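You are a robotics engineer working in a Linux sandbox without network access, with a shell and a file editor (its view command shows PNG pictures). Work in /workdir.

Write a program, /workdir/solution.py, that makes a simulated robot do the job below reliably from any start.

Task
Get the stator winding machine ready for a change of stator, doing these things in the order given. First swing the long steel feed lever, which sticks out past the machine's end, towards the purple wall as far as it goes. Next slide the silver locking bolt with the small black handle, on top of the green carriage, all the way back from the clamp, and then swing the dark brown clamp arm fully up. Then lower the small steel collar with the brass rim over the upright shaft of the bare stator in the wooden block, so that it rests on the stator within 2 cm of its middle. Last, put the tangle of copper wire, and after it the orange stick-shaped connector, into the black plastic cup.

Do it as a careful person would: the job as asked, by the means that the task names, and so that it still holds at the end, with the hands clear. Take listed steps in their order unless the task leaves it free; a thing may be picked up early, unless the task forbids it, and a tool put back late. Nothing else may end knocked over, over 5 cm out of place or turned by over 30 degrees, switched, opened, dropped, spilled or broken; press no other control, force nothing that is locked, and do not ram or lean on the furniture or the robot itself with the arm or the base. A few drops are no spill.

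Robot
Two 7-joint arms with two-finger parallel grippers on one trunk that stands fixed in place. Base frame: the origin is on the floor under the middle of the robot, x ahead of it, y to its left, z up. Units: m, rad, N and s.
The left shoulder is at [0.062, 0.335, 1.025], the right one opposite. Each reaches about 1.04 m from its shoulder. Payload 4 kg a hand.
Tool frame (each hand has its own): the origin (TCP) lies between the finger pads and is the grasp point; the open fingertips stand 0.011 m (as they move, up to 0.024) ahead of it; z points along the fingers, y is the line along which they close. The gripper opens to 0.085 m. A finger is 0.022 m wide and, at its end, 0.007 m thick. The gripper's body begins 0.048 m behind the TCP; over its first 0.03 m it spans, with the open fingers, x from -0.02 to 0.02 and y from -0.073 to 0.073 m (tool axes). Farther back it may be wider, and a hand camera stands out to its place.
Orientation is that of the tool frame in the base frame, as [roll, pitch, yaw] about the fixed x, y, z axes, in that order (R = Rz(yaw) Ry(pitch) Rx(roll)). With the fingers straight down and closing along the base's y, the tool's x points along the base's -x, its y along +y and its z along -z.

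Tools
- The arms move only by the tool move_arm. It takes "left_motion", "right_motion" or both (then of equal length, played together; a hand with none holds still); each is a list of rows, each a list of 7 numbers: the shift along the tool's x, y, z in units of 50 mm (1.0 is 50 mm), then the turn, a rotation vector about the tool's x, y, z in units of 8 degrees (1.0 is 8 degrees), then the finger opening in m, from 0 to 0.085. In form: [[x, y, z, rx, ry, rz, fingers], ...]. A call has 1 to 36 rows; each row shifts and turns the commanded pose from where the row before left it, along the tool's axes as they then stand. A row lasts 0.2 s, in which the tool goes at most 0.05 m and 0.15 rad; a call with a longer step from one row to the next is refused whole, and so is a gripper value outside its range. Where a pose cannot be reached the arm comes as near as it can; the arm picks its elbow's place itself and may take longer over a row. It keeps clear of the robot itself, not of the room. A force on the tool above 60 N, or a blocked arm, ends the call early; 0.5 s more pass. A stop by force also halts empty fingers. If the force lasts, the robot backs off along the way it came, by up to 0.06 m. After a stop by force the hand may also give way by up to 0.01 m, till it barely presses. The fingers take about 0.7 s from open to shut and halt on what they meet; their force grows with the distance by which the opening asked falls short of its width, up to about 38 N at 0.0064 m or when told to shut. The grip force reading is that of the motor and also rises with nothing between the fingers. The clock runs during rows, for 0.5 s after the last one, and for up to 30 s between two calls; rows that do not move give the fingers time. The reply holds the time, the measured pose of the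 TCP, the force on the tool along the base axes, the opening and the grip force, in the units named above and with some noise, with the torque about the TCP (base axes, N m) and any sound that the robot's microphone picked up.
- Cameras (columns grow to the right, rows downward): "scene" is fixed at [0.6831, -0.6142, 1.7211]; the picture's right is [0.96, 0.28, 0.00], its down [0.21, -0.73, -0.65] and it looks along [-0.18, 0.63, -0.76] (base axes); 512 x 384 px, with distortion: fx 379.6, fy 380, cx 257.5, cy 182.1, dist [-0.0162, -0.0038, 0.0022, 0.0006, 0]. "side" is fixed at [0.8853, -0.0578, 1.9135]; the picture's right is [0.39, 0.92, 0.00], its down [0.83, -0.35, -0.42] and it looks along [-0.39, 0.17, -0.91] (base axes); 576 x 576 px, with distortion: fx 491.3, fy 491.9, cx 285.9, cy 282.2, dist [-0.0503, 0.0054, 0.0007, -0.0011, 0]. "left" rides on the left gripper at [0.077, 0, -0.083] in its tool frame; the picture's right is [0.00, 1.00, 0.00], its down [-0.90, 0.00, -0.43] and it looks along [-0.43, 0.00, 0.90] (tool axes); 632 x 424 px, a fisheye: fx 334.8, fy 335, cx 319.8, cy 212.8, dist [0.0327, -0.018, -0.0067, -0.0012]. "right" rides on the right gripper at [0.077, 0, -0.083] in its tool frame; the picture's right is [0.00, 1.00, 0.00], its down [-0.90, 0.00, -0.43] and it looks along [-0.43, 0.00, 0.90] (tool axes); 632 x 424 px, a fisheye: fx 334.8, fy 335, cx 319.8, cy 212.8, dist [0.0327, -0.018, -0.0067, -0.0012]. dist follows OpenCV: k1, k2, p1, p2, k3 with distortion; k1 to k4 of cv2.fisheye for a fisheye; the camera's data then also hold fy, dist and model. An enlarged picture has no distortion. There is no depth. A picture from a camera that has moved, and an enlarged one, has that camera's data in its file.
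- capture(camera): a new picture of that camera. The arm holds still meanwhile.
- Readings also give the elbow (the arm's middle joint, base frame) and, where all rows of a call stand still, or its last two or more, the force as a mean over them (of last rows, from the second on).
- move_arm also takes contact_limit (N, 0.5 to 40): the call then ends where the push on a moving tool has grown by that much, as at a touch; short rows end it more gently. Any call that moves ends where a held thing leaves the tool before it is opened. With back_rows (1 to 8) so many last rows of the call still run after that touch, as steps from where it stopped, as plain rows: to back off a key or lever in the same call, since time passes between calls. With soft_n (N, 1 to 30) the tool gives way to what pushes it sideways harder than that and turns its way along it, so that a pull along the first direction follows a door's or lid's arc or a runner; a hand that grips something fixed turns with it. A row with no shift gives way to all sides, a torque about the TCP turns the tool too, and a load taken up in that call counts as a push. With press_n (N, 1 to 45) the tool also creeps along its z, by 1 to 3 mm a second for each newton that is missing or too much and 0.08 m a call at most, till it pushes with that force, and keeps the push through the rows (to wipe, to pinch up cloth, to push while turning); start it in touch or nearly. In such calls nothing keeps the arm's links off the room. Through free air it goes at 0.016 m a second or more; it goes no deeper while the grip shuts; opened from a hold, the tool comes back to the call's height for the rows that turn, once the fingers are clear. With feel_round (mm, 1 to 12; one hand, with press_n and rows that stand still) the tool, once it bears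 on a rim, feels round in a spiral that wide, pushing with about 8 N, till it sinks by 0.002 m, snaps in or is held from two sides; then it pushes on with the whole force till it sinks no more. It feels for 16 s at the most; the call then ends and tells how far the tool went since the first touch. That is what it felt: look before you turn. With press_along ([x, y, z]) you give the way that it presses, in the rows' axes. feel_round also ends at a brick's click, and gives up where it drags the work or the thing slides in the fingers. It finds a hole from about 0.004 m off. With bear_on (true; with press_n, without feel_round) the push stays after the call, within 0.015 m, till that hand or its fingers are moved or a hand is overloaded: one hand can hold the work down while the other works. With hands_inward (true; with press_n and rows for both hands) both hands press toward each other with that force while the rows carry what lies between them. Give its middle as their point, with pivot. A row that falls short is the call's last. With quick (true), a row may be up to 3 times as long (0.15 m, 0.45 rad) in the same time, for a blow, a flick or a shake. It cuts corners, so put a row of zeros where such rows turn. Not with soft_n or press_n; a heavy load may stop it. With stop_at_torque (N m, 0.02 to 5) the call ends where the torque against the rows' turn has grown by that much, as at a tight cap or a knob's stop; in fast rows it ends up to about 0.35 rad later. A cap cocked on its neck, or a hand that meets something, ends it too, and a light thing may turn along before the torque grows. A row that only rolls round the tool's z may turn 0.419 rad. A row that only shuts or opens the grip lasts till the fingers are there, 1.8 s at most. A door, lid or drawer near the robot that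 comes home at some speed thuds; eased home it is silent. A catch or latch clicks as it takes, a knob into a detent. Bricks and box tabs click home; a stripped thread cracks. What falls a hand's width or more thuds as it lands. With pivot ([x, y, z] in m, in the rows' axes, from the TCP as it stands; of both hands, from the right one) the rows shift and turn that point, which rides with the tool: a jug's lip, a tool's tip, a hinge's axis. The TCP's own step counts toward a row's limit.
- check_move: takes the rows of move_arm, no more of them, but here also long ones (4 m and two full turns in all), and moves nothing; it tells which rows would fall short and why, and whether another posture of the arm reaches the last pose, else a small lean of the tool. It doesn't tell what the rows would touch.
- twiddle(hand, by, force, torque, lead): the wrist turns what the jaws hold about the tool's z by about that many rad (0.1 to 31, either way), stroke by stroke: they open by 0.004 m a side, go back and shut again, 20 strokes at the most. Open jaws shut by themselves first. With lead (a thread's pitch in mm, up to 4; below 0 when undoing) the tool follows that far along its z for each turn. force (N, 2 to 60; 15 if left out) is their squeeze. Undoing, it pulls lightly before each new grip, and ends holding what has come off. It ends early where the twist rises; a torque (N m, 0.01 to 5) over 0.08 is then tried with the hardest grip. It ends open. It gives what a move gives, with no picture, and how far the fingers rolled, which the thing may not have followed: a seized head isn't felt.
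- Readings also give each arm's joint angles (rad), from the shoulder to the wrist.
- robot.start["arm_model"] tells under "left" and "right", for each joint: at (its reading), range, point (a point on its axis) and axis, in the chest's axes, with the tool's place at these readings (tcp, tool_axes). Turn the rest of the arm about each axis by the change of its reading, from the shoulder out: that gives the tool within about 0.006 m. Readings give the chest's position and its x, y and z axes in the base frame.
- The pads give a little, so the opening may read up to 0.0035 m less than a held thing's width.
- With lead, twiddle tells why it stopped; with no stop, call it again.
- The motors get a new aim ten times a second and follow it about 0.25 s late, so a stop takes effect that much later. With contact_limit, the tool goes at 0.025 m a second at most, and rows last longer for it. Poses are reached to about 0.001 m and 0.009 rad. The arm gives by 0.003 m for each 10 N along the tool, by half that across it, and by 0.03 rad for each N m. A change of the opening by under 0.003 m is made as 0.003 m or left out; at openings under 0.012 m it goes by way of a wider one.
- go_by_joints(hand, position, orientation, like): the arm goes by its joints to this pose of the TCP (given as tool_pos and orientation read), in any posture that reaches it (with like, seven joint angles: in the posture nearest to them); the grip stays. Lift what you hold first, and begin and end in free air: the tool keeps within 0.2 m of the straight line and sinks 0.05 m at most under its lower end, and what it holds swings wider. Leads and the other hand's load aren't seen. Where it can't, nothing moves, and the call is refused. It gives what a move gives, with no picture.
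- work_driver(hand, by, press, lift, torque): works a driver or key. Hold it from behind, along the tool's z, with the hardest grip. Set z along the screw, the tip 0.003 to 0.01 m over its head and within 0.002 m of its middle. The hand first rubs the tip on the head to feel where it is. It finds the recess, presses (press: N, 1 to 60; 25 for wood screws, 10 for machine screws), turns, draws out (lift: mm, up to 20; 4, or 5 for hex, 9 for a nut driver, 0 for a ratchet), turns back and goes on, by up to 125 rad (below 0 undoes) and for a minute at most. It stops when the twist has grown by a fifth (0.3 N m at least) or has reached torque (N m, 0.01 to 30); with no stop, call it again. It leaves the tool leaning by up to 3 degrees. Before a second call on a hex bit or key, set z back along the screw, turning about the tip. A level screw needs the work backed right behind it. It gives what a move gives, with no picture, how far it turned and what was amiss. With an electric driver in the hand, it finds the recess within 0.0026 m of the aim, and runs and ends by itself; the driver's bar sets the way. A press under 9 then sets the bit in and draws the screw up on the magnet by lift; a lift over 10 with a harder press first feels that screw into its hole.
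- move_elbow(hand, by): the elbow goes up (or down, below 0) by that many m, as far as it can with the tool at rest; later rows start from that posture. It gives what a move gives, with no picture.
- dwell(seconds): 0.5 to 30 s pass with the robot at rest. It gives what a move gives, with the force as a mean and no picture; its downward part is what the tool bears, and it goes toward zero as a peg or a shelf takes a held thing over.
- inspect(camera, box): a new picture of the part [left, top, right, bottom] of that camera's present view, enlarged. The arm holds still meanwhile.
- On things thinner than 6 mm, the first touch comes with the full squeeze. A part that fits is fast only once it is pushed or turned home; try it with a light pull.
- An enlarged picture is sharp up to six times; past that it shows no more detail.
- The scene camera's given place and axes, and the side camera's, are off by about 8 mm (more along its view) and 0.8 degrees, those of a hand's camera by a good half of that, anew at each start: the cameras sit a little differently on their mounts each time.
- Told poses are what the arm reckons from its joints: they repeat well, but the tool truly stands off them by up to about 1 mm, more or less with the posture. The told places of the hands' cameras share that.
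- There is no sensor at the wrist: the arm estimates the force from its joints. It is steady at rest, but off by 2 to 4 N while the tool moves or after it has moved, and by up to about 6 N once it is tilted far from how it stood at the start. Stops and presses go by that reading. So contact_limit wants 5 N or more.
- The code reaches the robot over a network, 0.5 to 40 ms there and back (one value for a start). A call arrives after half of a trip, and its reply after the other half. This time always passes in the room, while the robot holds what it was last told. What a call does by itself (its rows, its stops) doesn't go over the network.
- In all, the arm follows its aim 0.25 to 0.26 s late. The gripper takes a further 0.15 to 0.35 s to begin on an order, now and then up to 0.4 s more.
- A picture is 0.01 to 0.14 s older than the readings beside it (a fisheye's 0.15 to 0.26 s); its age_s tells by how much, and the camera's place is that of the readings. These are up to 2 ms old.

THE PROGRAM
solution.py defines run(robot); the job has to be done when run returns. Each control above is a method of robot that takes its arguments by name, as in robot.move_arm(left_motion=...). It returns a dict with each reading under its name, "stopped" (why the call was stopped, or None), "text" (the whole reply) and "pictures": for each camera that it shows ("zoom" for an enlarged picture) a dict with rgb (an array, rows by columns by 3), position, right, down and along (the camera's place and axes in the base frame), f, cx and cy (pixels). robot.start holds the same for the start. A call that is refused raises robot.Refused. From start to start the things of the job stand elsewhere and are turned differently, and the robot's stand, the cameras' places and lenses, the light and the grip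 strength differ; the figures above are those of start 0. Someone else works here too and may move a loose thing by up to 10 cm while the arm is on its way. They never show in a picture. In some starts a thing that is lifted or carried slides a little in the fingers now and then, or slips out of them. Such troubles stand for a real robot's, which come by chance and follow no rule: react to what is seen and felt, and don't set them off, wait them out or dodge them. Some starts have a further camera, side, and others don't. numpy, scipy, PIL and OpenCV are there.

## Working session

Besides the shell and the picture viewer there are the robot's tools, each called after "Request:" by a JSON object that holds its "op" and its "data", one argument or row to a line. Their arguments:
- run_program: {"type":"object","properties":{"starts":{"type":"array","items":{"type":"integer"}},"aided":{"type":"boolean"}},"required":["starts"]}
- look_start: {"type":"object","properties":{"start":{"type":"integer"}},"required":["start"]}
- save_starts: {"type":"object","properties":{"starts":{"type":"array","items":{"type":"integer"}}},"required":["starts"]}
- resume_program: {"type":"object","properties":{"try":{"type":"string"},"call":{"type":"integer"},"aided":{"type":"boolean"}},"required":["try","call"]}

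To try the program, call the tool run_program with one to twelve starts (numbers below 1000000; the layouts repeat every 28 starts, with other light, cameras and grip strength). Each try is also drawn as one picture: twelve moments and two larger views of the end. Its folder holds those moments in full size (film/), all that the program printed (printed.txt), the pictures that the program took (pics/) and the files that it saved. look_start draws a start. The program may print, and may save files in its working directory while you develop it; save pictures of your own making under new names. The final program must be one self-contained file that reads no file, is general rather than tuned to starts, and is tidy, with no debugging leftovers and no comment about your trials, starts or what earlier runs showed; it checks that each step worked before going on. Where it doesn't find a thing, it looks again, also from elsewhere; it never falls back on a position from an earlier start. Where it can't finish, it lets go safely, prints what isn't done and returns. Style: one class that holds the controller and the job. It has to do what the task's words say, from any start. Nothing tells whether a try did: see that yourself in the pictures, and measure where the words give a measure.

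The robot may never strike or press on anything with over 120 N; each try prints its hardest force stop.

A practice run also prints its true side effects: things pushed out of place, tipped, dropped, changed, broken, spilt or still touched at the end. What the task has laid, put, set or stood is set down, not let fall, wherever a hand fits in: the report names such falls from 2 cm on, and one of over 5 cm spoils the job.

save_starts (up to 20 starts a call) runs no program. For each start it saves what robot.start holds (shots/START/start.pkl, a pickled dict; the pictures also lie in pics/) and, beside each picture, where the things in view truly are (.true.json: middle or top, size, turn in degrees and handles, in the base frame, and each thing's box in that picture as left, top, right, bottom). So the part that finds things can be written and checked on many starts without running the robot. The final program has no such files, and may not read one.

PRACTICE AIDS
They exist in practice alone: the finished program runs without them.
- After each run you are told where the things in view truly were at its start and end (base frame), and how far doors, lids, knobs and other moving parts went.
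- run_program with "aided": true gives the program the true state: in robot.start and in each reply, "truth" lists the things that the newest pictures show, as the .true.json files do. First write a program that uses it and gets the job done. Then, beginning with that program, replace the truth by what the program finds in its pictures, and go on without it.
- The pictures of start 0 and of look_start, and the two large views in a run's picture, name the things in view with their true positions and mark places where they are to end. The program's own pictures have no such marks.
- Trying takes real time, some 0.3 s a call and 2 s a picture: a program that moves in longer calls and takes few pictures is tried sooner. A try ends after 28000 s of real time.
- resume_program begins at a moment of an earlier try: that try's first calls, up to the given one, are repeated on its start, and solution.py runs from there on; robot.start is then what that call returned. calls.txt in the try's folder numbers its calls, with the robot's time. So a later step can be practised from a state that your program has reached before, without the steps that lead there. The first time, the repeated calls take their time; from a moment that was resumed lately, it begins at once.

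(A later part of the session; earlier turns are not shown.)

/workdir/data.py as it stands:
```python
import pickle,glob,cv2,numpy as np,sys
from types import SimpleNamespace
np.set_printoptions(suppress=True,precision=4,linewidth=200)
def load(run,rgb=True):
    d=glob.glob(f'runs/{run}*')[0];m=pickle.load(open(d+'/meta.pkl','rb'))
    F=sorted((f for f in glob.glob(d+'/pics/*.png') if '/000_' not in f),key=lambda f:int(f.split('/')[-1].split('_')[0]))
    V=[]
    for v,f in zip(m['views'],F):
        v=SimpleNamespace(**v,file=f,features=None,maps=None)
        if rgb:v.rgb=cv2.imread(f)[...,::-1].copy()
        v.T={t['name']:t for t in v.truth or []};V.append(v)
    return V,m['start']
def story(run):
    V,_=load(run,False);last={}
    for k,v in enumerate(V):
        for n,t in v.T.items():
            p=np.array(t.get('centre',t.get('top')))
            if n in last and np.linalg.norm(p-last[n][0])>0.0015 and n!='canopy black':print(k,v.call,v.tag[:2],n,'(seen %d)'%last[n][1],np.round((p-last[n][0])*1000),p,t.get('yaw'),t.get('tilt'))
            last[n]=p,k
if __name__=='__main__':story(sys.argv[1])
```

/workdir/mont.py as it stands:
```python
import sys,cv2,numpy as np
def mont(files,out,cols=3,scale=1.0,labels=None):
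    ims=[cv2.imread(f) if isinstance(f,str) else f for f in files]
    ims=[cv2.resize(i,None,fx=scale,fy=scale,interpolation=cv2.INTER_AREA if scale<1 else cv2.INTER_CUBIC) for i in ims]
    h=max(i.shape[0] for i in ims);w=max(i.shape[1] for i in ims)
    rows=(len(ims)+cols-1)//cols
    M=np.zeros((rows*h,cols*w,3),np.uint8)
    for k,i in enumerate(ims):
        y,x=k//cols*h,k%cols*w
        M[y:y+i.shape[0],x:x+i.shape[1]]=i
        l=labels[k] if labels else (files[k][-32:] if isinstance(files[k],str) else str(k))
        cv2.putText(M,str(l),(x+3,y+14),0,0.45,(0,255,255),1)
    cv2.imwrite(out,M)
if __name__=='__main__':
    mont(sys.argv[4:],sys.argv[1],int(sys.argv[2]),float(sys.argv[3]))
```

Request:
{"op": "run_program", "data": {
  "starts": [1,3,4,5,6,7],
  "aided": true
}}

```text
start 1: the program ran to its end; ended at 248 s after 156 calls; force stops 0; side effects: none; picture: runs/010_start1/film.png
truly, at the start (base frame, m): feed lever middle [0.6, -0.107, 0.932], turned to 56.0 degrees (shut 0.0, open 56.0); clamp locking bolt middle [0.876, 0.23, 1.04], slid to 0.055 (shut 0.0, open 0.055); shaft clamp middle [0.914, 0.279, 1.025], turned to -0.0 degrees (shut 0.0, open 115.0); shaft spacer collar middle [0.72, 0.121, 0.865], turned -45.0 degrees; bare stator middle [0.569, 0.026, 0.981], turned -45.0 degrees; copper wire wad middle [0.711, 0.262, 0.855], turned -62.0 degrees; canopy black top [0.624, 0.171, 0.854], turned -49.0 degrees; orange lead connector middle [0.609, -0.096, 0.856], turned -45.0 degrees; wooden stator stand middle [0.569, 0.026, 0.9], turned 45.0 degrees; fan canopy middle [0.624, 0.171, 0.87], turned -49.0 degrees
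truly, at the end (base frame, m): feed lever middle [0.673, -0.193, 0.932], turned to 0.0 degrees (shut 0.0, open 56.0); clamp locking bolt middle [0.788, 0.142, 1.04], slid to 0.0 (shut 0.0, open 0.055); shaft clamp middle [0.828, 0.193, 1.045], turned to 115.0 degrees (shut 0.0, open 115.0); shaft spacer collar middle [0.568, 0.026, 0.993], turned -15.0 degrees; bare stator middle [0.569, 0.026, 0.981], turned -45.0 degrees; copper wire wad middle [0.626, 0.172, 0.859], turned 7.0 degrees; canopy black top [0.624, 0.171, 0.854], turned -49.0 degrees; orange lead connector middle [0.584, -0.082, 0.856], turned 150.0 degrees
truly, parts that move: feed lever turns from 0 (shut) to 56 (open) degrees: 56 at the start, -0 to 56 on the way, 0 at the end; clamp locking bolt slides from 0 (shut) to 55 (open) mm: 55 at the start, -0 to 55 on the way, 0 at the end; shaft clamp turns from 0 (shut) to 115 (open) degrees: -0 at the start, -0 to 115 on the way, 115 at the end; stator slide slides from 0 (shut) to 70 (open) mm: 70 at the start, -0 to 70 on the way, 0 at the end; winding flyer turns from 0 (shut) to 360 (open) degrees: 0 at the start, 0 to 0 on the way, 0 at the end
 ['put_in_cup:wire', 'run', 'run']
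  [129] t213 l n3 [0.6205, 0.17, 0.8831] F[1.5, 1.1, 0.9] o0.0312 g0.1 q[3.0, -0.8, 2.3, 1.4, 0.8, 1.1, -1.2]   
  [130] t214 l n3 [0.6216, 0.1702, 0.9537] F[0.9, 0.7, -0.8] o0.0312 g0.1 q[3.0, -0.8, 2.3, 1.3, 0.7, 1.2, -1.1]   
  [132] snap 32 left ['put_in_cup:wire', 'run', 'run']
plan connector right [ 0.6018 -0.1032  0.8761  0.5554  0.5554  0.7854] 0.007 0.024
  [133] t219 l n13 [0.4015, 0.384, 1.2447] F[2.7, 0.7, -1.6] o0.0312 g0.0 q[1.2, -0.9, 0.7, 1.8, 0.5, 1.2, 0.1]   
  [134] t220 r n3 [0.4043, -0.3849, 1.2441] F[1.8, -0.7, -1.6] o0.0246 g0.0 q[0.9, -0.7, 0.9, 1.8, -0.0, 1.1, 0.7]   
  [135] t224 r n16 [0.602, -0.1043, 0.9552] F[0.5, -2.5, -1.5] o0.0246 g0.1 q[2.7, -0.6, 2.3, 2.0, -0.0, 0.1, 0.7]   
  [137] snap 33 right ['take:connector', 'put_in_cup:connector', 'run']
  [138] t226 r n2 [0.6013, -0.1033, 0.9058] F[-0.9, -3.0, 1.4] o0.0246 g0.0 q[2.7, -0.7, 2.3, 2.0, -0.0, -0.1, 0.7]   
  [140] snap 34 right ['take:connector', 'put_in_cup:connector', 'run']
  [141] t229 r n2 [0.6025, -0.1028, 0.8762] F[-0.5, -3.0, -0.1] o0.0246 g0.0 q[2.7, -0.8, 2.4, 2.0, 0.0, -0.1, 0.7]   
  [142] t231 r n3 [0.6026, -0.1028, 0.8761] F[-0.6, -2.8, -0.2] o0.0129 g40.5 q[2.7, -0.8, 2.4, 2.0, 0.0, -0.1, 0.7]   
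  [143] t233 r n7 [0.6018, -0.1035, 0.9569] F[2.6, -4.1, -3.4] o0.0129 g40.8 q[2.7, -0.6, 2.3, 2.0, -0.0, 0.1, 0.7]   
  [145] snap 35 right ['take:connector', 'put_in_cup:connector', 'run']
drop [0.6171 0.1727 0.9005 0.6072 0.1311 0.6611] 0.00624621957874085
  [146] t238 r n23 [0.6854, 0.0384, 1.0703] F[1.1, -2.3, 0.3] o0.0129 g40.6 q[3.1, -1.0, 1.7, 1.2, 1.4, 1.2, -0.5]   ['right hand out of reach, approached as far as the arm can']
  [148] snap 36 right ['put_in_cup:connector', 'run', 'run']
  [149] t240 r n8 [0.6851, 0.0385, 1.0704] F[1.2, -2.3, 0.3] o0.0129 g41.0 q[3.1, -1.0, 1.7, 1.2, 1.4, 1.2, -0.5]   ['right hand out of reach, approached as far as the arm can']
  [151] snap 37 right ['put_in_cup:connector', 'run', 'run']
  [152] t242 r n3 [0.685, 0.0384, 1.0693] F[1.4, -2.5, 0.7] o0.0226 g0.0 q[3.1, -1.0, 1.7, 1.2, 1.4, 1.2, -0.5]  thud, thud 
  [153] t243 r n9 [0.6849, 0.0383, 1.0695] F[2.3, -2.4, -0.1] o0.0226 g0.1 q[3.1, -1.0, 1.6, 1.2, 1.4, 1.2, -0.5]   ['right hand out of reach, approached as far as the arm can']
  [155] snap 38 right ['put_in_cup:connector', 'run', 'run']
  [156] t248 r n16 [0.4013, -0.3837, 1.2419] F[1.9, -4.4, -1.7] o0.0226 g0.1 q[1.7, -1.1, 0.4, 1.8, 0.9, 1.5, -0.3]   
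cpu 2.9434978650000003

start 3: the program ran to its end; ended at 245 s after 158 calls; force stops 0; side effects: none; picture: runs/010_start3/film.png
truly, at the start (base frame, m): feed lever middle [0.529, -0.178, 0.932], turned to 56.0 degrees (shut 0.0, open 56.0); clamp locking bolt middle [0.805, 0.16, 1.04], slid to 0.055 (shut 0.0, open 0.055); shaft clamp middle [0.843, 0.208, 1.025], turned to -0.0 degrees (shut 0.0, open 115.0); shaft spacer collar middle [0.641, 0.04, 0.865], turned -61.0 degrees; bare stator middle [0.497, -0.012, 0.981], turned -45.0 degrees; copper wire wad middle [0.638, 0.2, 0.855], turned -45.0 degrees; canopy black top [0.585, 0.112, 0.854], turned -45.0 degrees; orange lead connector middle [0.538, -0.167, 0.856], turned -45.0 degrees; wooden stator stand middle [0.497, -0.012, 0.9], turned 45.0 degrees; fan canopy middle [0.585, 0.112, 0.87], turned -45.0 degrees
truly, at the end (base frame, m): feed lever middle [0.603, -0.264, 0.932], turned to -0.0 degrees (shut 0.0, open 56.0); clamp locking bolt middle [0.717, 0.071, 1.04], slid to 0.0 (shut 0.0, open 0.055); shaft clamp middle [0.757, 0.122, 1.045], turned to 115.0 degrees (shut 0.0, open 115.0); shaft spacer collar middle [0.497, -0.012, 0.993], turned -31.0 degrees; bare stator middle [0.497, -0.012, 0.981], turned -45.0 degrees; copper wire wad middle [0.585, 0.111, 0.859], turned -2.0 degrees; canopy black top [0.585, 0.112, 0.854], turned -45.0 degrees; orange lead connector middle [0.637, 0.016, 0.856], turned -58.0 degrees
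truly, parts that move: feed lever turns from 0 (shut) to 56 (open) degrees: 56 at the start, -0 to 56 on the way, -0 at the end; clamp locking bolt slides from 0 (shut) to 55 (open) mm: 55 at the start, -0 to 55 on the way, 0 at the end; shaft clamp turns from 0 (shut) to 115 (open) degrees: -0 at the start, -0 to 115 on the way, 115 at the end; stator slide slides from 0 (shut) to 70 (open) mm: 70 at the start, -0 to 70 on the way, -0 at the end; winding flyer turns from 0 (shut) to 360 (open) degrees: 0 at the start, 0 to 0 on the way, 0 at the end
] snap 31 left ['put_in_cup:wire', 'run', 'run']
  [131] t209 l n3 [0.5824, 0.1112, 0.884] F[-0.1, 0.6, 2.9] o0.0325 g0.1 q[3.1, -0.8, 2.3, 1.5, 0.8, 1.0, -1.1]   
  [132] t210 l n3 [0.5823, 0.1123, 0.954] F[0.2, -0.1, -0.7] o0.0325 g0.1 q[3.0, -0.7, 2.2, 1.4, 0.8, 1.2, -1.0]   
  [134] snap 32 left ['put_in_cup:wire', 'run', 'run']
plan connector right [ 0.5272 -0.1765  0.8778  0.3485  0.2626  0.6458] 0.007 0.028
  [135] t215 l n13 [0.4023, 0.383, 1.2437] F[0.3, -1.3, 2.2] o0.0325 g0.0 q[1.3, -0.9, 0.7, 1.8, 0.5, 1.2, 0.1]   
  [136] t216 r n3 [0.4032, -0.3855, 1.2453] F[-0.6, -2.6, -4.4] o0.0283 g0.1 q[0.8, -0.6, 0.9, 1.8, -0.1, 1.1, 0.7]   
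  [137] t220 r n11 [0.5273, -0.1772, 0.9563] F[1.4, -3.0, -1.8] o0.0283 g0.1 q[2.7, -0.4, 2.3, 1.9, 0.2, 0.5, 0.2]   
  [139] snap 33 right ['take:connector', 'put_in_cup:connector', 'run']
  [140] t222 r n2 [0.5273, -0.1762, 0.9085] F[2.1, -0.9, -2.1] o0.0283 g0.1 q[2.8, -0.5, 2.4, 2.0, 0.3, 0.4, 0.2]   
  [142] snap 34 right ['take:connector', 'put_in_cup:connector', 'run']
  [143] t225 r n2 [0.5277, -0.1764, 0.8781] F[0.4, -2.0, -1.9] o0.0283 g0.0 q[2.8, -0.5, 2.5, 2.1, 0.4, 0.3, 0.1]   
  [144] t227 r n3 [0.5277, -0.1763, 0.8781] F[0.5, -2.0, -1.5] o0.0133 g44.5 q[2.8, -0.5, 2.5, 2.1, 0.4, 0.3, 0.1]   
  [145] t228 r n7 [0.5273, -0.1769, 0.9576] F[0.0, -3.0, -2.3] o0.0133 g43.4 q[2.7, -0.4, 2.3, 1.9, 0.2, 0.5, 0.2]   
  [147] snap 35 right ['take:connector', 'put_in_cup:connector', 'run']
drop [ 0.59    0.0981  0.8961 -0.1822  0.4378  1.373 ] 0.005704605807243371
  [148] t234 r n24 [0.5662, 0.0147, 1.0705] F[1.1, -1.7, -2.2] o0.0127 g43.8 q[3.1, -1.0, 1.7, 0.9, 0.7, 1.6, 0.3]   ['right hand out of reach, approached as far as the arm can']
  [150] snap 36 right ['put_in_cup:connector', 'run', 'run']
  [151] t236 r n7 [0.5674, 0.0162, 1.0673] F[0.3, -2.4, -1.8] o0.0127 g43.8 q[3.1, -1.0, 1.7, 0.9, 0.7, 1.6, 0.3]   ['right hand out of reach, approached as far as the arm can']
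  [153] snap 37 right ['put_in_cup:connector', 'run', 'run']
  [154] t239 r n3 [0.5675, 0.0161, 1.0675] F[0.4, -2.6, -1.6] o0.0237 g0.1 q[3.1, -1.0, 1.7, 0.9, 0.7, 1.6, 0.3]   
  [155] t240 r n7 [0.5686, 0.0179, 1.0632] F[0.2, -3.9, -2.2] o0.0237 g0.2 q[3.1, -1.0, 1.7, 0.9, 0.7, 1.6, 0.3]   ['right hand out of reach, approached as far as the arm can']
  [157] snap 38 right ['put_in_cup:connector', 'run', 'run']
  [158] t245 r n14 [0.4049, -0.3853, 1.2431] F[1.0, -2.8, -3.2] o0.0237 g0.1 q[1.4, -1.0, 0.6, 1.8, 0.6, 1.3, -0.0]   
cpu 3.672795441

start 4: the program ran to its end; ended at 243 s after 156 calls; force stops 0; side effects: none; picture: runs/010_start4/film.png
truly, at the start (base frame, m): feed lever middle [0.6, -0.178, 0.932], turned to 56.0 degrees (shut 0.0, open 56.0); clamp locking bolt middle [0.876, 0.16, 1.04], slid to 0.055 (shut 0.0, open 0.055); shaft clamp middle [0.914, 0.208, 1.025], turned to -0.0 degrees (shut 0.0, open 115.0); shaft spacer collar middle [0.716, 0.08, 0.865], turned -45.0 degrees; bare stator middle [0.564, -0.015, 0.981], turned -45.0 degrees; copper wire wad middle [0.694, 0.175, 0.855], turned -17.0 degrees; canopy black top [0.653, 0.108, 0.854], turned -45.0 degrees; orange lead connector middle [0.609, -0.167, 0.856], turned -45.0 degrees; wooden stator stand middle [0.564, -0.015, 0.9], turned 45.0 degrees
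truly, at the end (base frame, m): feed lever middle [0.673, -0.264, 0.932], turned to -0.0 degrees (shut 0.0, open 56.0); clamp locking bolt middle [0.788, 0.071, 1.04], slid to 0.0 (shut 0.0, open 0.055); shaft clamp middle [0.828, 0.122, 1.045], turned to 115.0 degrees (shut 0.0, open 115.0); shaft spacer collar middle [0.564, -0.016, 0.993], turned -54.0 degrees; bare stator middle [0.564, -0.015, 0.981], turned -45.0 degrees; copper wire wad middle [0.656, 0.109, 0.859], turned -64.0 degrees; canopy black top [0.653, 0.108, 0.854], turned -45.0 degrees; orange lead connector middle [0.658, 0.108, 0.871], turned -43.0 degrees
truly, parts that move: feed lever turns from 0 (shut) to 56 (open) degrees: 56 at the start, -0 to 56 on the way, -0 at the end; clamp locking bolt slides from 0 (shut) to 55 (open) mm: 55 at the start, -0 to 55 on the way, 0 at the end; shaft clamp turns from 0 (shut) to 115 (open) degrees: -0 at the start, -0 to 115 on the way, 115 at the end; stator slide slides from 0 (shut) to 70 (open) mm: 70 at the start, 0 to 70 on the way, -0 at the end; winding flyer turns from 0 (shut) to 360 (open) degrees: 0 at the start, 0 to 0 on the way, 0 at the end
0, 1.3, 1.7, -0.8]   
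  [125] snap 30 left ['put_in_cup:wire', 'run', 'run']
  [126] t202 l n3 [0.6521, 0.1085, 0.8848] F[-0.5, 0.8, 0.1] o0.0272 g39.9 q[3.0, -1.3, 1.6, 1.1, 1.3, 1.6, -0.9]   
  [128] snap 31 left ['put_in_cup:wire', 'run', 'run']
  [129] t204 l n3 [0.6524, 0.1082, 0.8852] F[-1.8, -0.2, 0.4] o0.0368 g0.0 q[3.0, -1.3, 1.6, 1.1, 1.3, 1.6, -0.9]   
  [130] t205 l n3 [0.6529, 0.1076, 0.9547] F[-1.1, 0.4, -0.4] o0.0368 g0.1 q[3.0, -1.2, 1.6, 1.0, 1.3, 1.7, -0.8]   
  [132] snap 32 left ['put_in_cup:wire', 'run', 'run']
plan connector right [ 0.5982 -0.1765  0.8778  0.3485  0.2626  0.6458] 0.007 0.028
  [133] t210 l n14 [0.4017, 0.3858, 1.2435] F[0.4, 0.3, -2.6] o0.0368 g0.0 q[1.8, -1.2, 0.3, 1.8, 1.0, 1.7, -0.4]   
  [134] t211 r n3 [0.4034, -0.385, 1.2455] F[3.2, -0.7, 2.0] o0.028 g0.1 q[0.7, -0.5, 0.9, 1.8, -0.3, 1.1, 0.9]   
  [135] t215 r n14 [0.5992, -0.1762, 0.9579] F[0.3, -0.3, 0.4] o0.028 g0.0 q[0.8, 0.6, 1.0, 1.7, -1.0, 0.9, 1.2]   
  [137] snap 33 right ['take:connector', 'put_in_cup:connector', 'run']
  [138] t217 r n2 [0.5985, -0.1774, 0.9082] F[0.0, -0.4, 1.8] o0.028 g0.0 q[0.7, 0.6, 0.9, 1.8, -1.1, 0.8, 1.3]   
  [140] snap 34 right ['take:connector', 'put_in_cup:connector', 'run']
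  [141] t219 r n2 [0.5977, -0.1766, 0.878] F[1.2, -0.5, 1.3] o0.028 g0.0 q[0.7, 0.7, 0.9, 1.8, -1.2, 0.8, 1.4]   
  [142] t221 r n3 [0.5979, -0.1764, 0.8783] F[1.2, -0.7, 1.2] o0.0132 g39.8 q[0.7, 0.7, 0.9, 1.8, -1.2, 0.8, 1.4]   
  [143] t223 r n7 [0.5982, -0.1757, 0.958] F[1.2, -1.3, 1.2] o0.0132 g39.4 q[0.8, 0.6, 1.0, 1.7, -1.0, 0.9, 1.2]   
  [145] snap 35 right ['take:connector', 'put_in_cup:connector', 'run']
drop [ 0.6412  0.106   0.9033  0.3764 -0.0472  0.7428] 0.006246219578733176
  [146] t228 r n19 [0.6412, 0.1053, 0.9718] F[-0.2, 0.0, 1.1] o0.0128 g39.6 q[1.1, 1.1, 1.1, 0.7, -0.7, 1.4, 0.3]   
  [148] snap 36 right ['put_in_cup:connector', 'run', 'run']
  [149] t233 r n3 [0.6413, 0.1066, 0.9038] F[1.0, -0.7, 0.3] o0.0128 g39.7 q[1.1, 1.1, 1.1, 0.9, -0.7, 1.2, 0.3]   
  [151] snap 37 right ['put_in_cup:connector', 'run', 'run']
  [152] t235 r n3 [0.6414, 0.1064, 0.9039] F[1.1, -0.8, 0.4] o0.0228 g0.0 q[1.1, 1.1, 1.1, 0.9, -0.7, 1.2, 0.3]   
  [153] t237 r n3 [0.6407, 0.1053, 0.9729] F[0.6, 0.0, 0.4] o0.0228 g0.0 q[1.1, 1.1, 1.1, 0.7, -0.7, 1.4, 0.3]   
  [155] snap 38 right ['put_in_cup:connector', 'run', 'run']
  [156] t243 r n21 [0.4036, -0.386, 1.2436] F[2.5, -1.9, 0.9] o0.0228 g0.0 q[0.9, -0.7, 0.8, 1.8, 0.1, 1.1, 0.6]   
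cpu 3.312051472

start 5: the program ran to its end; ended at 253 s after 157 calls; force stops 0; side effects: none; picture: runs/010_start5/film.png
truly, at the start (base frame, m): feed lever middle [0.635, -0.142, 0.932], turned to 56.0 degrees (shut 0.0, open 56.0); clamp locking bolt middle [0.912, 0.195, 1.04], slid to 0.055 (shut 0.0, open 0.055); shaft clamp middle [0.949, 0.243, 1.025], turned to -0.0 degrees (shut 0.0, open 115.0); shaft spacer collar middle [0.763, 0.127, 0.865], turned -45.0 degrees; bare stator middle [0.611, 0.031, 0.981], turned -45.0 degrees; copper wire wad middle [0.752, 0.243, 0.855], turned -45.0 degrees; canopy black top [0.699, 0.155, 0.854], turned -45.0 degrees; orange lead connector middle [0.644, -0.132, 0.856], turned -45.0 degrees; wooden stator stand middle [0.611, 0.031, 0.9], turned 45.0 degrees
truly, at the end (base frame, m): feed lever middle [0.709, -0.229, 0.932], turned to -0.0 degrees (shut 0.0, open 56.0); clamp locking bolt middle [0.823, 0.106, 1.04], slid to 0.0 (shut 0.0, open 0.055); shaft clamp middle [0.864, 0.157, 1.045], turned to 115.0 degrees (shut 0.0, open 115.0); shaft spacer collar middle [0.611, 0.031, 0.993], turned -54.0 degrees; bare stator middle [0.611, 0.031, 0.981], turned -45.0 degrees; copper wire wad middle [0.704, 0.155, 0.859], turned -13.0 degrees; canopy black top [0.699, 0.155, 0.854], turned -45.0 degrees; orange lead connector middle [0.705, 0.153, 0.871], turned -70.0 degrees; fan canopy middle [0.699, 0.155, 0.87], turned -45.0 degrees; wooden stator stand middle [0.611, 0.031, 0.9], turned 45.0 degrees; spanner middle [0.834, 0.219, 0.854], turned 45.0 degrees; stator slide middle [0.887, 0.127, 0.912], slid to -0.0 (shut 0.0, open 0.07); open ball bearing middle [0.87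, -0.081, 0.948], turned -25.0 degrees; open ball bearing middle [0.87, -0.081, 0.928], turned -45.0 degrees; machine oil bottle middle [1.018, 0.064, 0.917], turned -45.0 degrees; sealed varnish bottle middle [0.995, -0.104, 0.985], turned -126.0 degrees
truly, parts that move: feed lever turns from 0 (shut) to 56 (open) degrees: 56 at the start, -0 to 56 on the way, -0 at the end; clamp locking bolt slides from 0 (shut) to 55 (open) mm: 55 at the start, -0 to 55 on the way, 0 at the end; shaft clamp turns from 0 (shut) to 115 (open) degrees: -0 at the start, -0 to 115 on the way, 115 at the end; stator slide slides from 0 (shut) to 70 (open) mm: 70 at the start, 0 to 70 on the way, -0 at the end; winding flyer turns from 0 (shut) to 360 (open) degrees: 0 at the start, 0 to 0 on the way, 0 at the end
] 0.007
  [125] t211 l n8 [0.7015, 0.1551, 0.9578] F[0.0, 1.0, 0.3] o0.0216 g30.0 q[2.9, -1.0, 1.9, 1.0, 0.9, 1.4, -0.3]   
  [127] snap 30 left ['put_in_cup:wire', 'run', 'run']
  [128] t215 l n3 [0.7008, 0.1557, 0.8874] F[-0.3, 2.1, 1.5] o0.0216 g29.6 q[2.9, -1.1, 2.0, 1.1, 1.0, 1.2, -0.3]   
  [130] snap 31 left ['put_in_cup:wire', 'run', 'run']
  [131] t218 l n3 [0.7009, 0.1559, 0.887] F[0.3, 1.6, -0.4] o0.0315 g0.1 q[2.9, -1.1, 2.0, 1.1, 1.0, 1.2, -0.3]   
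  [132] t219 l n3 [0.7012, 0.1558, 0.9571] F[1.0, 1.8, 0.5] o0.0315 g0.1 q[2.9, -1.0, 1.9, 1.0, 0.9, 1.4, -0.3]   
  [134] snap 32 left ['put_in_cup:wire', 'run', 'run']
plan connector right [ 0.6332 -0.1415  0.8778  0.3485  0.2626  0.6458] 0.007 0.028
  [135] t224 l n14 [0.402, 0.3868, 1.2431] F[0.3, 0.9, -1.2] o0.0315 g0.0 q[1.3, -1.0, 0.6, 1.8, 0.6, 1.2, 0.0]   
  [136] t225 r n3 [0.4023, -0.3835, 1.245] F[-2.0, 0.9, -0.1] o0.0283 g0.1 q[0.6, -0.5, 0.9, 1.8, -0.3, 1.1, 1.0]   
  [137] t228 r n13 [0.633, -0.1421, 0.9569] F[-3.4, -0.6, -0.9] o0.0283 g0.1 q[0.7, 0.6, 0.8, 1.6, -0.9, 0.9, 1.1]   
  [139] snap 33 right ['take:connector', 'put_in_cup:connector', 'run']
  [140] t230 r n2 [0.6333, -0.1415, 0.9087] F[-2.2, 0.5, -2.2] o0.0283 g0.0 q[0.7, 0.7, 0.8, 1.7, -1.0, 0.8, 1.2]   
  [142] snap 34 right ['take:connector', 'put_in_cup:connector', 'run']
  [143] t233 r n2 [0.633, -0.1415, 0.8771] F[0.0, 1.3, -0.5] o0.0283 g0.1 q[0.7, 0.7, 0.7, 1.7, -1.1, 0.7, 1.2]   
  [144] t235 r n3 [0.6328, -0.1416, 0.8773] F[-1.9, -0.4, -0.7] o0.0128 g29.9 q[0.7, 0.7, 0.7, 1.7, -1.1, 0.7, 1.2]   
  [145] t237 r n8 [0.6335, -0.1415, 0.9588] F[-1.6, -0.6, -1.1] o0.0128 g29.9 q[0.7, 0.6, 0.8, 1.6, -0.9, 0.9, 1.1]   
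  [147] snap 35 right ['take:connector', 'put_in_cup:connector', 'run']
drop [ 0.683   0.1534  0.8959  0.53   -0.0462  0.4437] 0.0038620251474915726
  [148] t244 r n24 [0.6814, 0.1542, 0.9662] F[-1.9, 0.8, 1.5] o0.0128 g29.8 q[1.0, 1.1, 1.1, 0.6, -0.6, 1.3, -0.1]   
  [150] snap 36 right ['put_in_cup:connector', 'run', 'run']
  [151] t248 r n3 [0.6828, 0.1528, 0.8957] F[-2.6, -0.4, 0.2] o0.0128 g30.2 q[1.1, 1.2, 1.1, 0.7, -0.6, 1.1, -0.1]   
  [153] snap 37 right ['put_in_cup:connector', 'run', 'run']
  [154] t250 r n3 [0.6829, 0.1528, 0.896] F[-2.7, -0.5, 0.6] o0.0229 g0.0 q[1.1, 1.2, 1.1, 0.7, -0.6, 1.1, -0.1]   
  [155] t252 r n3 [0.6837, 0.1537, 0.9659] F[-2.0, -0.7, -0.2] o0.0229 g0.1 q[1.0, 1.2, 1.1, 0.5, -0.6, 1.3, -0.2]   
  [157] snap 38 right ['put_in_cup:connector', 'run', 'run']
cpu 3.31731476

start 6: the program ran to its end; ended at 240 s after 145 calls; force stops 0; side effects: shaft collar was dropped, not set down; shaft spacer collar was let fall 8 cm into its place; picture: runs/010_start6/film.png
truly, at the start (base frame, m): feed lever middle [0.565, -0.142, 0.932], turned to 56.0 degrees (shut 0.0, open 56.0); clamp locking bolt middle [0.841, 0.195, 1.04], slid to 0.055 (shut 0.0, open 0.055); shaft clamp middle [0.879, 0.243, 1.025], turned to -0.0 degrees (shut 0.0, open 115.0); shaft spacer collar middle [0.694, 0.129, 0.865], turned -45.0 degrees; bare stator middle [0.542, 0.033, 0.981], turned -45.0 degrees; copper wire wad middle [0.678, 0.238, 0.855], turned 50.0 degrees; canopy black top [0.631, 0.157, 0.854], turned -45.0 degrees; orange lead connector middle [0.573, -0.132, 0.856], turned -45.0 degrees; wooden stator stand middle [0.542, 0.033, 0.9], turned 45.0 degrees; fan canopy middle [0.631, 0.157, 0.87], turned -45.0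 degrees
truly, at the end (base frame, m): feed lever middle [0.638, -0.229, 0.932], turned to -0.0 degrees (shut 0.0, open 56.0); clamp locking bolt middle [0.753, 0.106, 1.04], slid to 0.0 (shut 0.0, open 0.055); shaft clamp middle [0.829, 0.194, 1.025], turned to -0.0 degrees (shut 0.0, open 115.0); shaft spacer collar middle [0.542, 0.033, 0.993], turned -50.0 degrees; bare stator middle [0.542, 0.033, 0.981], turned -45.0 degrees; copper wire wad middle [0.631, 0.158, 0.859], turned 62.0 degrees; canopy black top [0.631, 0.157, 0.854], turned -45.0 degrees; orange lead connector middle [0.612, -0.057, 0.856], turned -45.0 degrees; wooden stator stand middle [0.542, 0.033, 0.9], turned 45.0 degrees; open ball bearing middle [0.799, -0.081, 0.948], turned -25.0 degrees; open ball bearing middle [0.799, -0.081, 0.928], turned -45.0 degrees; sealed varnish bottle middle [0.853, -0.175, 0.985], turned -117.0 degrees; fan canopy middle [0.631, 0.157, 0.87], turned -45.0 degrees; sealed varnish bottle middle [0.924, -0.104, 0.985], turned -126.0 degrees; stator slide middle [0.817, 0.127, 0.912], slid to -0.0 (shut 0.0, open 0.07); copper wire spool middle [0.445, -0.148, 0.56], turned -135.0 degrees
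truly, parts that move: feed lever turns from 0 (shut) to 56 (open) degrees: 56 at the start, -0 to 56 on the way, -0 at the end; clamp locking bolt slides from 0 (shut) to 55 (open) mm: 55 at the start, -0 to 55 on the way, 0 at the end; shaft clamp turns from 0 (shut) to 115 (open) degrees: -0 at the start, -0 to 0.4 on the way, -0 at the end; stator slide slides from 0 (shut) to 70 (open) mm: 70 at the start, -0 to 70 on the way, -0 at the end; winding flyer turns from 0 (shut) to 360 (open) degrees: 0 at the start, 0 to 0 on the way, 0 at the end
-2.3, -0.4] o0.0274 g34.8 q[0.7, 0.7, 1.0, 1.3, -0.7, 1.2, 0.3]   ['stops so far']
  [124] snap 29 left ['take:wire', 'put_in_cup:wire', 'run']
drop [0.6282 0.1559 0.8837 0.166  0.0449 0.2549] 0.007
  [125] t215 l n7 [0.629, 0.1564, 0.9535] F[-0.2, 1.4, 1.1] o0.0274 g34.7 q[0.8, 0.8, 1.0, 1.3, -0.7, 1.2, -0.1]   ['stops so far']
  [127] snap 30 left ['put_in_cup:wire', 'run', 'run']
  [128] t219 l n3 [0.6281, 0.1563, 0.8841] F[-1.6, -1.6, 0.7] o0.0274 g34.9 q[0.8, 0.9, 1.0, 1.4, -0.7, 1.1, -0.1]   ['stops so far']
  [130] snap 31 left ['put_in_cup:wire', 'run', 'run']
  [131] t222 l n3 [0.6281, 0.1563, 0.8842] F[-1.8, -1.5, 0.9] o0.0374 g0.0 q[0.8, 0.9, 1.0, 1.4, -0.7, 1.1, -0.1]   ['stops so far']
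  [132] t223 l n3 [0.6275, 0.1553, 0.9539] F[-1.2, -0.3, -0.9] o0.0374 g0.1 q[0.9, 0.8, 1.1, 1.3, -0.7, 1.2, -0.1]   ['stops so far']
  [134] snap 32 left ['put_in_cup:wire', 'run', 'run']
plan connector right [ 0.5622 -0.1415  0.8778  0.3485  0.2626  0.6458] 0.007 0.028
  [135] t227 l n13 [0.3995, 0.3867, 1.2448] F[-2.9, -1.8, -1.0] o0.0374 g0.0 q[0.9, -0.7, 0.8, 1.8, 0.0, 1.1, 0.6]   ['stops so far']
  [136] t229 r n3 [0.4017, -0.3852, 1.2442] F[0.1, 1.0, -0.2] o0.0277 g0.0 q[0.7, -0.6, 0.9, 1.8, -0.2, 1.1, 0.8]   ['stops so far']
  [137] t232 r n12 [0.5633, -0.1414, 0.9572] F[0.0, -0.7, 0.6] o0.0277 g0.1 q[0.9, 0.5, 0.9, 1.8, -0.9, 0.8, 1.1]   ['stops so far']
  [139] snap 33 right ['take:connector', 'put_in_cup:connector', 'run']
  [140] t234 r n2 [0.5621, -0.1417, 0.9083] F[-0.3, 0.0, 1.2] o0.0277 g0.0 q[0.8, 0.5, 0.8, 1.9, -1.0, 0.7, 1.2]   ['stops so far']
  [142] snap 34 right ['take:connector', 'put_in_cup:connector', 'run']
  [143] t237 r n2 [0.5626, -0.1415, 0.8773] F[0.5, 0.5, 1.7] o0.0277 g0.0 q[0.8, 0.6, 0.7, 1.9, -1.1, 0.6, 1.4]   ['stops so far']
  [144] t238 r n3 [0.5626, -0.1414, 0.8773] F[0.5, 0.5, 1.6] o0.0 g28.1 q[0.8, 0.6, 0.7, 1.9, -1.1, 0.6, 1.4]   ['stops so far']
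  [145] t240 r n8 [0.5619, -0.141, 0.9584] F[-0.3, -0.5, 0.6] o0.0 g28.2 q[0.9, 0.5, 0.9, 1.8, -0.9, 0.8, 1.1]   ['stops so far']
Traceback (most recent call last):
  File "solution.py", line 723, in run
    job.run()
    ~~~~~~~^^
  File "solution.py", line 655, in run
    self.put_in_cup("connector")
    ~~~~~~~~~~~~~~~^^^^^^^^^^^^^
  File "solution.py", line 627, in put_in_cup
    self.take(name)
    ~~~~~~~~~^^^^^^
  File "solution.py", line 562, in take
    raise RuntimeError(f"no hand can get at the {name}")
RuntimeError: no hand can get at the connector

cpu 3.439753446

start 7: the program ran to its end; ended at 248 s after 156 calls; force stops 0; side effects: none; picture: runs/010_start7/film.png
truly, at the start (base frame, m): feed lever middle [0.565, -0.142, 0.932], turned to 56.0 degrees (shut 0.0, open 56.0); clamp locking bolt middle [0.841, 0.195, 1.04], slid to 0.055 (shut 0.0, open 0.055); shaft clamp middle [0.879, 0.243, 1.025], turned to -0.0 degrees (shut 0.0, open 115.0); shaft spacer collar middle [0.69, 0.124, 0.865], turned -45.0 degrees; bare stator middle [0.538, 0.029, 0.981], turned -45.0 degrees; copper wire wad middle [0.66, 0.242, 0.855], turned -105.0 degrees; canopy black top [0.626, 0.153, 0.854], turned -45.0 degrees; orange lead connector middle [0.573, -0.132, 0.856], turned -45.0 degrees; wooden stator stand middle [0.538, 0.029, 0.9], turned 45.0 degrees; fan canopy middle [0.626, 0.153, 0.87], turned -45.0 degrees
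truly, at the end (base frame, m): feed lever middle [0.638, -0.229, 0.932], turned to -0.0 degrees (shut 0.0, open 56.0); clamp locking bolt middle [0.753, 0.106, 1.04], slid to 0.0 (shut 0.0, open 0.055); shaft clamp middle [0.829, 0.194, 1.025], turned to -0.0 degrees (shut 0.0, open 115.0); shaft spacer collar middle [0.538, 0.029, 0.993], turned -54.0 degrees; bare stator middle [0.538, 0.029, 0.981], turned -45.0 degrees; copper wire wad middle [0.627, 0.155, 0.859], turned -3.0 degrees; canopy black top [0.626, 0.153, 0.854], turned -45.0 degrees; orange lead connector middle [0.633, 0.154, 0.871], turned 164.0 degrees
truly, parts that move: feed lever turns from 0 (shut) to 56 (open) degrees: 56 at the start, -0 to 56 on the way, -0 at the end; clamp locking bolt slides from 0 (shut) to 55 (open) mm: 55 at the start, -0 to 55 on the way, 0 at the end; shaft clamp turns from 0 (shut) to 115 (open) degrees: -0 at the start, -0 to 0.2 on the way, -0 at the end; stator slide slides from 0 (shut) to 70 (open) mm: 70 at the start, 0 to 70 on the way, -0 at the end; winding flyer turns from 0 (shut) to 360 (open) degrees: 0 at the start, 0 to 0 on the way, 0 at the end
p:wire', 'run', 'run']
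  [129] t209 l n3 [0.6244, 0.1529, 0.8833] F[1.8, -0.4, 0.3] o0.0323 g0.0 q[0.9, 1.0, 1.3, 1.4, -1.0, 1.2, 0.3]   ['stops so far']
  [130] t210 l n3 [0.6231, 0.1529, 0.9531] F[0.3, -1.5, 0.3] o0.0323 g0.0 q[1.0, 0.9, 1.3, 1.3, -0.9, 1.3, 0.2]   ['stops so far']
  [132] snap 32 left ['put_in_cup:wire', 'run', 'run']
plan connector right [ 0.5622 -0.1415  0.8778  0.3485  0.2626  0.6458] 0.007 0.028
  [133] t215 l n13 [0.4005, 0.3859, 1.2449] F[0.7, -2.5, 1.6] o0.0323 g0.1 q[1.6, 0.2, 2.8, 1.8, -1.0, 1.7, 1.7]   ['stops so far']
  [134] t216 r n3 [0.4043, -0.3852, 1.2459] F[-0.1, -1.3, 1.0] o0.0276 g0.1 q[0.8, -0.6, 0.9, 1.8, -0.2, 1.1, 0.8]   ['stops so far']
  [135] t219 r n12 [0.5613, -0.1421, 0.9552] F[-1.1, -1.3, 1.4] o0.0276 g0.0 q[0.9, 0.5, 1.0, 1.8, -0.9, 0.8, 1.1]   ['stops so far']
  [137] snap 33 right ['take:connector', 'put_in_cup:connector', 'run']
  [138] t221 r n2 [0.5623, -0.1418, 0.9086] F[0.0, -1.6, 1.5] o0.0276 g0.0 q[0.9, 0.6, 0.9, 1.9, -1.1, 0.7, 1.3]   ['stops so far']
  [140] snap 34 right ['take:connector', 'put_in_cup:connector', 'run']
  [141] t224 r n2 [0.5631, -0.1412, 0.8783] F[-0.2, 0.1, 1.7] o0.0276 g0.1 q[0.8, 0.6, 0.8, 1.9, -1.2, 0.7, 1.4]   ['stops so far']
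  [142] t226 r n3 [0.563, -0.1411, 0.8785] F[0.0, 0.1, 1.8] o0.0132 g29.6 q[0.8, 0.6, 0.8, 1.9, -1.2, 0.7, 1.4]   ['stops so far']
  [143] t228 r n7 [0.5616, -0.1412, 0.9583] F[0.2, -0.9, 2.3] o0.0132 g29.9 q[0.9, 0.5, 1.0, 1.8, -0.9, 0.8, 1.1]   ['stops so far']
  [145] snap 35 right ['take:connector', 'put_in_cup:connector', 'run']
drop [0.6161 0.1487 0.9034 0.3766 0.0549 1.0006] 0.006246219578733634
  [146] t233 r n19 [0.6181, 0.1474, 0.9744] F[-0.4, -1.6, 1.8] o0.0132 g29.9 q[1.1, 1.0, 1.0, 0.8, -0.7, 1.3, 0.5]   ['stops so far']
  [148] snap 36 right ['put_in_cup:connector', 'run', 'run']
  [149] t238 r n3 [0.616, 0.1493, 0.904] F[0.4, 0.5, 1.7] o0.0127 g29.5 q[1.2, 1.1, 1.0, 0.9, -0.7, 1.1, 0.6]   ['stops so far']
  [151] snap 37 right ['put_in_cup:connector', 'run', 'run']
  [152] t240 r n3 [0.6159, 0.1489, 0.9037] F[0.5, 0.8, 1.9] o0.0228 g0.1 q[1.1, 1.1, 1.0, 0.9, -0.7, 1.1, 0.6]   ['stops so far']
  [153] t241 r n3 [0.6154, 0.1478, 0.9729] F[-0.9, -0.9, 0.2] o0.0228 g0.0 q[1.1, 1.0, 1.0, 0.8, -0.7, 1.3, 0.5]   ['stops so far']
  [155] snap 38 right ['put_in_cup:connector', 'run', 'run']
  [156] t248 r n22 [0.4039, -0.3848, 1.2426] F[0.3, 0.7, 0.0] o0.0228 g0.0 q[1.7, 0.2, 2.8, 1.8, -1.0, 1.7, 1.7]   ['stops so far']
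cpu 3.3577618730000003
```

```bash
cd /workdir && sed -i "s/and n!='canopy black'/and n in('fan canopy','shaft spacer collar','copper wire wad','orange lead connector','bare stator','spanner','wooden stator stand') and not(v.held or V[k-1].held)/" data.py && for s in 1 3 4 5 6 7; do echo == $s; python3 data.py 010_start$s; grep -h "end \|above\|felt" runs/010_start$s/printed.txt | cut -c1-80| tr '\n' ';'; echo; done; for s in 6 7; do grep -A12 "^bolt end" runs/010_start$s/printed.txt | cut -c1-330; done; grep -A12 "^seat" runs/010_start6/printed.txt | cut -c1-600; python3 -c "
import pickle;m=pickle.load(open('shots/0/start.pkl','rb'))['arm_model'];print(m['left']['range'],m['right']['range'])"
```

```text
== 1
lever end 208.48072417966816;bolt end [0.1749 0.1189 0.2228];clamp end 127.62733076975263;left above seat [ 0.0002 -0.0001 -0.0013];
== 3
lever end 208.8087400571962;bolt end [0.1751 0.1189 0.2228];clamp end 126.4860389158697;left above seat [0.0001 0.001  0.0745];felt [ 0.0003  0.0006 -0.0013];left above seat [ 0.0003  0.0006 -0.0013];
== 4
lever end 208.55581420851124;bolt end [0.1747 0.1185 0.2234];clamp end 127.96916653056873;left above seat [ 0.0005  0.     -0.0012];
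== 5
lever end 208.52073257460086;bolt end [0.1748 0.1188 0.2214];clamp end 126.90803037963761;left above seat [ 0.0004 -0.0004  0.0747];felt [-0.0006 -0.0002 -0.0013];left above seat [-0.0006 -0.0001 -0.0013];
== 6
34 142 ['take:connector', 'put_in_cup:connector'] orange lead connector (seen 33) [39. 75.  0.] [ 0.612 -0.057  0.856] -45.0 90
lever end 208.87574483926016;bolt end [0.1739 0.1193 0.2222];clamp end 7.631291566851487;left above seat [-0.0007 -0.      0.0749];felt [ 0.0008 -0.0003  0.0745];left above seat [ 0.0006 -0.      0.0743];
== 7
lever end 208.42977151511067;bolt end [0.1747 0.1193 0.2232];clamp end 7.365793702542525;left above seat [ 0.0002 -0.     -0.0009];
bolt end [0.1739 0.1193 0.2222]
  [68] t125 l n16 [0.7764, 0.2679, 1.0253] F[-3.5, -2.4, -0.8] o0.0385 g0.1 q[-0.2, 0.9, 0.1, 1.6, -2.0, 1.4, 1.1]   
  [69] t126 l n3 [0.7765, 0.2677, 1.0241] F[-2.7, -3.7, -0.5] o0.0353 g0.1 q[-0.2, 0.9, 0.1, 1.6, -2.0, 1.4, 1.1]   
  [71] snap 17 left ['work_handle:clamp', 'raise_clamp', 'run']
  [72] t130 l n2 [0.8181, 0.2254, 1.0239] F[-2.1, -3.0, 0.1] o0.0353 g0.0 q[-0.2, 1.0, 0.1, 1.5, -2.1, 1.3, 1.1]   
  [73] t132 l n3 [0.8181, 0.2253, 1.0244] F[-1.6, -2.8, 1.0] o0.0119 g35.0 q[-0.2, 1.0, 0.1, 1.5, -2.1, 1.3, 1.1]   
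  [74] t133 l n3 [0.8181, 0.2254, 1.0244] F[-1.8, -2.9, 0.9] o0.0176 g0.0 q[-0.2, 1.0, 0.1, 1.5, -2.1, 1.3, 1.1]   
  [75] t137 l n23 [0.8101, 0.2266, 1.0237] F[1.6, -2.0, -4.2] o0.018 g2.1 q[-0.0, 0.9, 0.3, 1.6, -2.2, 1.2, 2.0] stopped in row 16 (left hand): the arm was blocked (hand on something outside); the commanded pose is now the measured one  ['stops so far', 'stopped in row 16 (left hand)']
  [76] t138 l n3 [0.8108, 0.2283, 1.0232] F[3.1, -1.2, -0.7] o0.0144 g34.9 q[-0.0, 0.9, 0.3, 1.6, -2.2, 1.2, 2.0]   ['stops so far']
  [77] t140 l n3 [0.811, 0.2281, 1.0237] F[-1.8, -3.9, -0.5] o0.0403 g0.0 q[-0.0, 0.9, 0.3, 1.6, -2.2, 1.2, 2.0]   ['stops so far']
  [78] t141 l n2 [0.7666, 0.2669, 1.0261] F[-0.2, -3.8, -0.1] o0.0403 g0.0 q[-0.1, 0.8, 0.3, 1.7, -2.1, 1.3, 2.0]   ['stops so far']
  [80] snap 18 left ['work_handle:clamp', 'raise_clamp', 'run']
clamp end 7.631291566851487
bolt end [0.1747 0.1193 0.2232]
  [68] t123 l n18 [0.7762, 0.2685, 1.024] F[0.1, -2.2, 0.8] o0.0384 g0.2 q[-0.1, 0.9, 0.3, 1.6, -2.1, 1.5, 1.1]   
  [69] t124 l n3 [0.7762, 0.2684, 1.0241] F[0.2, -2.2, 0.9] o0.0351 g0.1 q[-0.1, 0.9, 0.3, 1.6, -2.1, 1.5, 1.1]   
  [71] snap 17 left ['work_handle:clamp', 'raise_clamp', 'run']
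  [72] t128 l n2 [0.8186, 0.2252, 1.0248] F[0.4, -2.2, -0.1] o0.0351 g0.0 q[-0.1, 1.0, 0.3, 1.5, -2.2, 1.4, 1.0]   
  [73] t130 l n3 [0.8185, 0.2253, 1.0251] F[0.4, -2.4, 0.1] o0.012 g30.4 q[-0.1, 1.0, 0.3, 1.5, -2.2, 1.4, 1.0]   
  [74] t132 l n3 [0.8185, 0.2253, 1.0251] F[0.4, -2.1, 0.1] o0.0176 g0.1 q[-0.1, 1.0, 0.3, 1.5, -2.2, 1.4, 1.0]   
  [75] t135 l n23 [0.8097, 0.2281, 1.0236] F[2.0, -2.5, -0.8] o0.0181 g1.6 q[0.1, 0.9, 0.5, 1.6, -2.2, 1.3, 1.9] stopped in row 17 (left hand): the arm was blocked (hand on something outside); the commanded pose is now the measured one  ['stops so far', 'stopped in row 17 (left hand)']
  [76] t137 l n3 [0.8105, 0.2298, 1.0234] F[6.1, 0.8, 0.7] o0.0144 g30.0 q[0.1, 0.9, 0.5, 1.6, -2.2, 1.3, 1.9]   ['stops so far']
  [77] t139 l n3 [0.8105, 0.2301, 1.0234] F[-0.3, -2.7, 1.8] o0.0405 g0.0 q[0.1, 0.9, 0.5, 1.6, -2.2, 1.3, 1.9]   ['stops so far']
  [78] t140 l n2 [0.7652, 0.2679, 1.0255] F[1.5, -2.3, 0.9] o0.0405 g0.1 q[0.0, 0.8, 0.5, 1.7, -2.2, 1.4, 2.0]   ['stops so far']
  [80] snap 18 left ['work_handle:clamp', 'raise_clamp', 'run']
clamp end 7.365793702542525
seat [ 0.5359  0.0358  1.0212  0.4544 -0.263  -0.522 ] 0.007
  [99] t172 l n15 [0.5018, 0.0562, 1.1152] F[-0.8, -1.9, -0.7] o0.023 g34.7 q[1.5, 0.2, 1.1, 1.7, -0.3, 0.9, 0.2]   ['stops so far']
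  [101] snap 24 left ['fit_collar', 'run', 'run']
  [102] t174 l n2 [0.5363, 0.0357, 1.1161] F[-0.8, -0.8, 0.0] o0.023 g34.9 q[1.3, 0.3, 1.1, 1.5, -0.4, 0.9, 0.3]   ['stops so far']
  [103] t174 l n1 [0.5349, 0.0355, 1.1021] F[-2.5, -2.0, -0.4] o0.023 g35.0 q[1.3, 0.3, 1.0, 1.6, -0.5, 0.9, 0.3]   ['stops so far']
  [104] t176 l n3 [0.5352, 0.0358, 1.0961] F[-2.2, -2.7, 1.4] o0.023 g34.3 q[1.3, 0.3, 1.0, 1.6, -0.5, 0.9, 0.3] stopped in row 1 (left hand): the force on the tool changed by as much as was asked; the commanded pose now lies on the row's line, as far along as the tool got  ['stops so far', 'stopped in row 1 (left hand)']
left above seat [-0.0007 -0.      0.0749]
  [105] t193 l n3 [0.5367, 0.0355, 1.0957] F[-3.8, 1.0, 8.2] o0.023 g34.4 q[1.3, 0.3, 1.0, 1.6, -0.4, 0.9, 0.3]   ['the left tool went since the first touch', 'stops so far']
time_s: 192.8
left_tool_pos: [0.5367, 0.0355, 1.0957]
left_orientation: [-3.141, -0.527, -0.527]
left_ft_force: [-3.8, 1.0, 8.2]
left_mean force: [-1.87, -1.36, 7.12]
[[-3.05433, 3.05433], [-2.19911, 2.19911], [-3.05433, 3.05433], [0.03491, 2.53073], [-3.05433, 3.05433], [-2.04204, 2.04204], [-3.05433, 3.05433]] [[-3.05433, 3.05433], [-2.19911, 2.19911], [-3.05433, 3.05433], [0.03491, 2.53073], [-3.05433, 3.05433], [-2.04204, 2.04204], [-3.05433, 3.05433]]
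```

```bash
cd /workdir && python3 - <<'E'
from data import *
from mont import mont
V,_=load('010_start6')
for k in (22,23,24,25,26):print(k,V[k].tag[0],V[k].tool,V[k].T.get('shaft spacer collar'))
mont([V[k].file for k in (25,33,34,17)],'v/a.png',2,0.85)
E
grep -n "felt" -B3 runs/010_start6/printed.txt | cut -c1-300 | head; grep -n "the left tool went\|since the first" runs/010_start6/printed.txt | cut -c1-200; ls runs/010_start6/film
```

```text
22 take:collar [ 0.6869  0.1318  0.9229  0.4918 -0.1808 -0.3494] {'name': 'shaft spacer collar', 'centre': [0.694, 0.129, 0.865], 'size': [0.034, 0.034, 0.03], 'yaw': -45.0, 'tilt': 0, 'foot_top_z': [0.85, 0.88]}
23 take:collar [ 0.6865  0.1312  0.9722  0.4918 -0.1808 -0.3494] {'name': 'shaft spacer collar', 'centre': [0.694, 0.129, 0.945], 'size': [0.034, 0.034, 0.03], 'yaw': -42.0, 'tilt': 0, 'foot_top_z': [0.93, 0.96]}
24 fit_collar [ 0.5019  0.0564  1.1152  0.4548 -0.2623 -0.5204] {'name': 'shaft spacer collar', 'centre': [0.509, 0.053, 1.088], 'size': [0.034, 0.034, 0.03], 'yaw': -52.0, 'tilt': 0, 'foot_top_z': [1.073, 1.103]}
25 fit_collar [ 0.5363  0.0358  1.0952  0.4541 -0.2635 -0.5268] {'name': 'shaft spacer collar', 'centre': [0.543, 0.033, 1.069], 'size': [0.034, 0.034, 0.03], 'yaw': -52.0, 'tilt': 2, 'foot_top_z': [1.053, 1.084]}
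26 fit_collar [ 0.5361  0.0357  1.1853  0.4529 -0.2655 -0.5292] {'name': 'shaft spacer collar', 'centre': [0.542, 0.033, 0.993], 'size': [0.034, 0.034, 0.03], 'yaw': -50.0, 'tilt': 0, 'foot_top_z': [0.978, 1.008]}
102-right_opening: 0.0504
103-right_gripper_force: 0.1
104-right_joint angles
105:felt [ 0.0008 -0.0003  0.0745]
86:  [105] t193 l n3 [0.5367, 0.0355, 1.0957] F[-3.8, 1.0, 8.2] o0.023 g34.4 q[1.3, 0.3, 1.0, 1.6, -0.4, 0.9, 0.3]   ['the left tool went since the first touch', 'stops so far']
00_0s.png
01_19s.png
02_36s.png
03_53s.png
04_73s.png
05_92s.png
06_112s.png
07_126s.png
08_151s.png
09_193s.png
10_215s.png
11_240s.png
```

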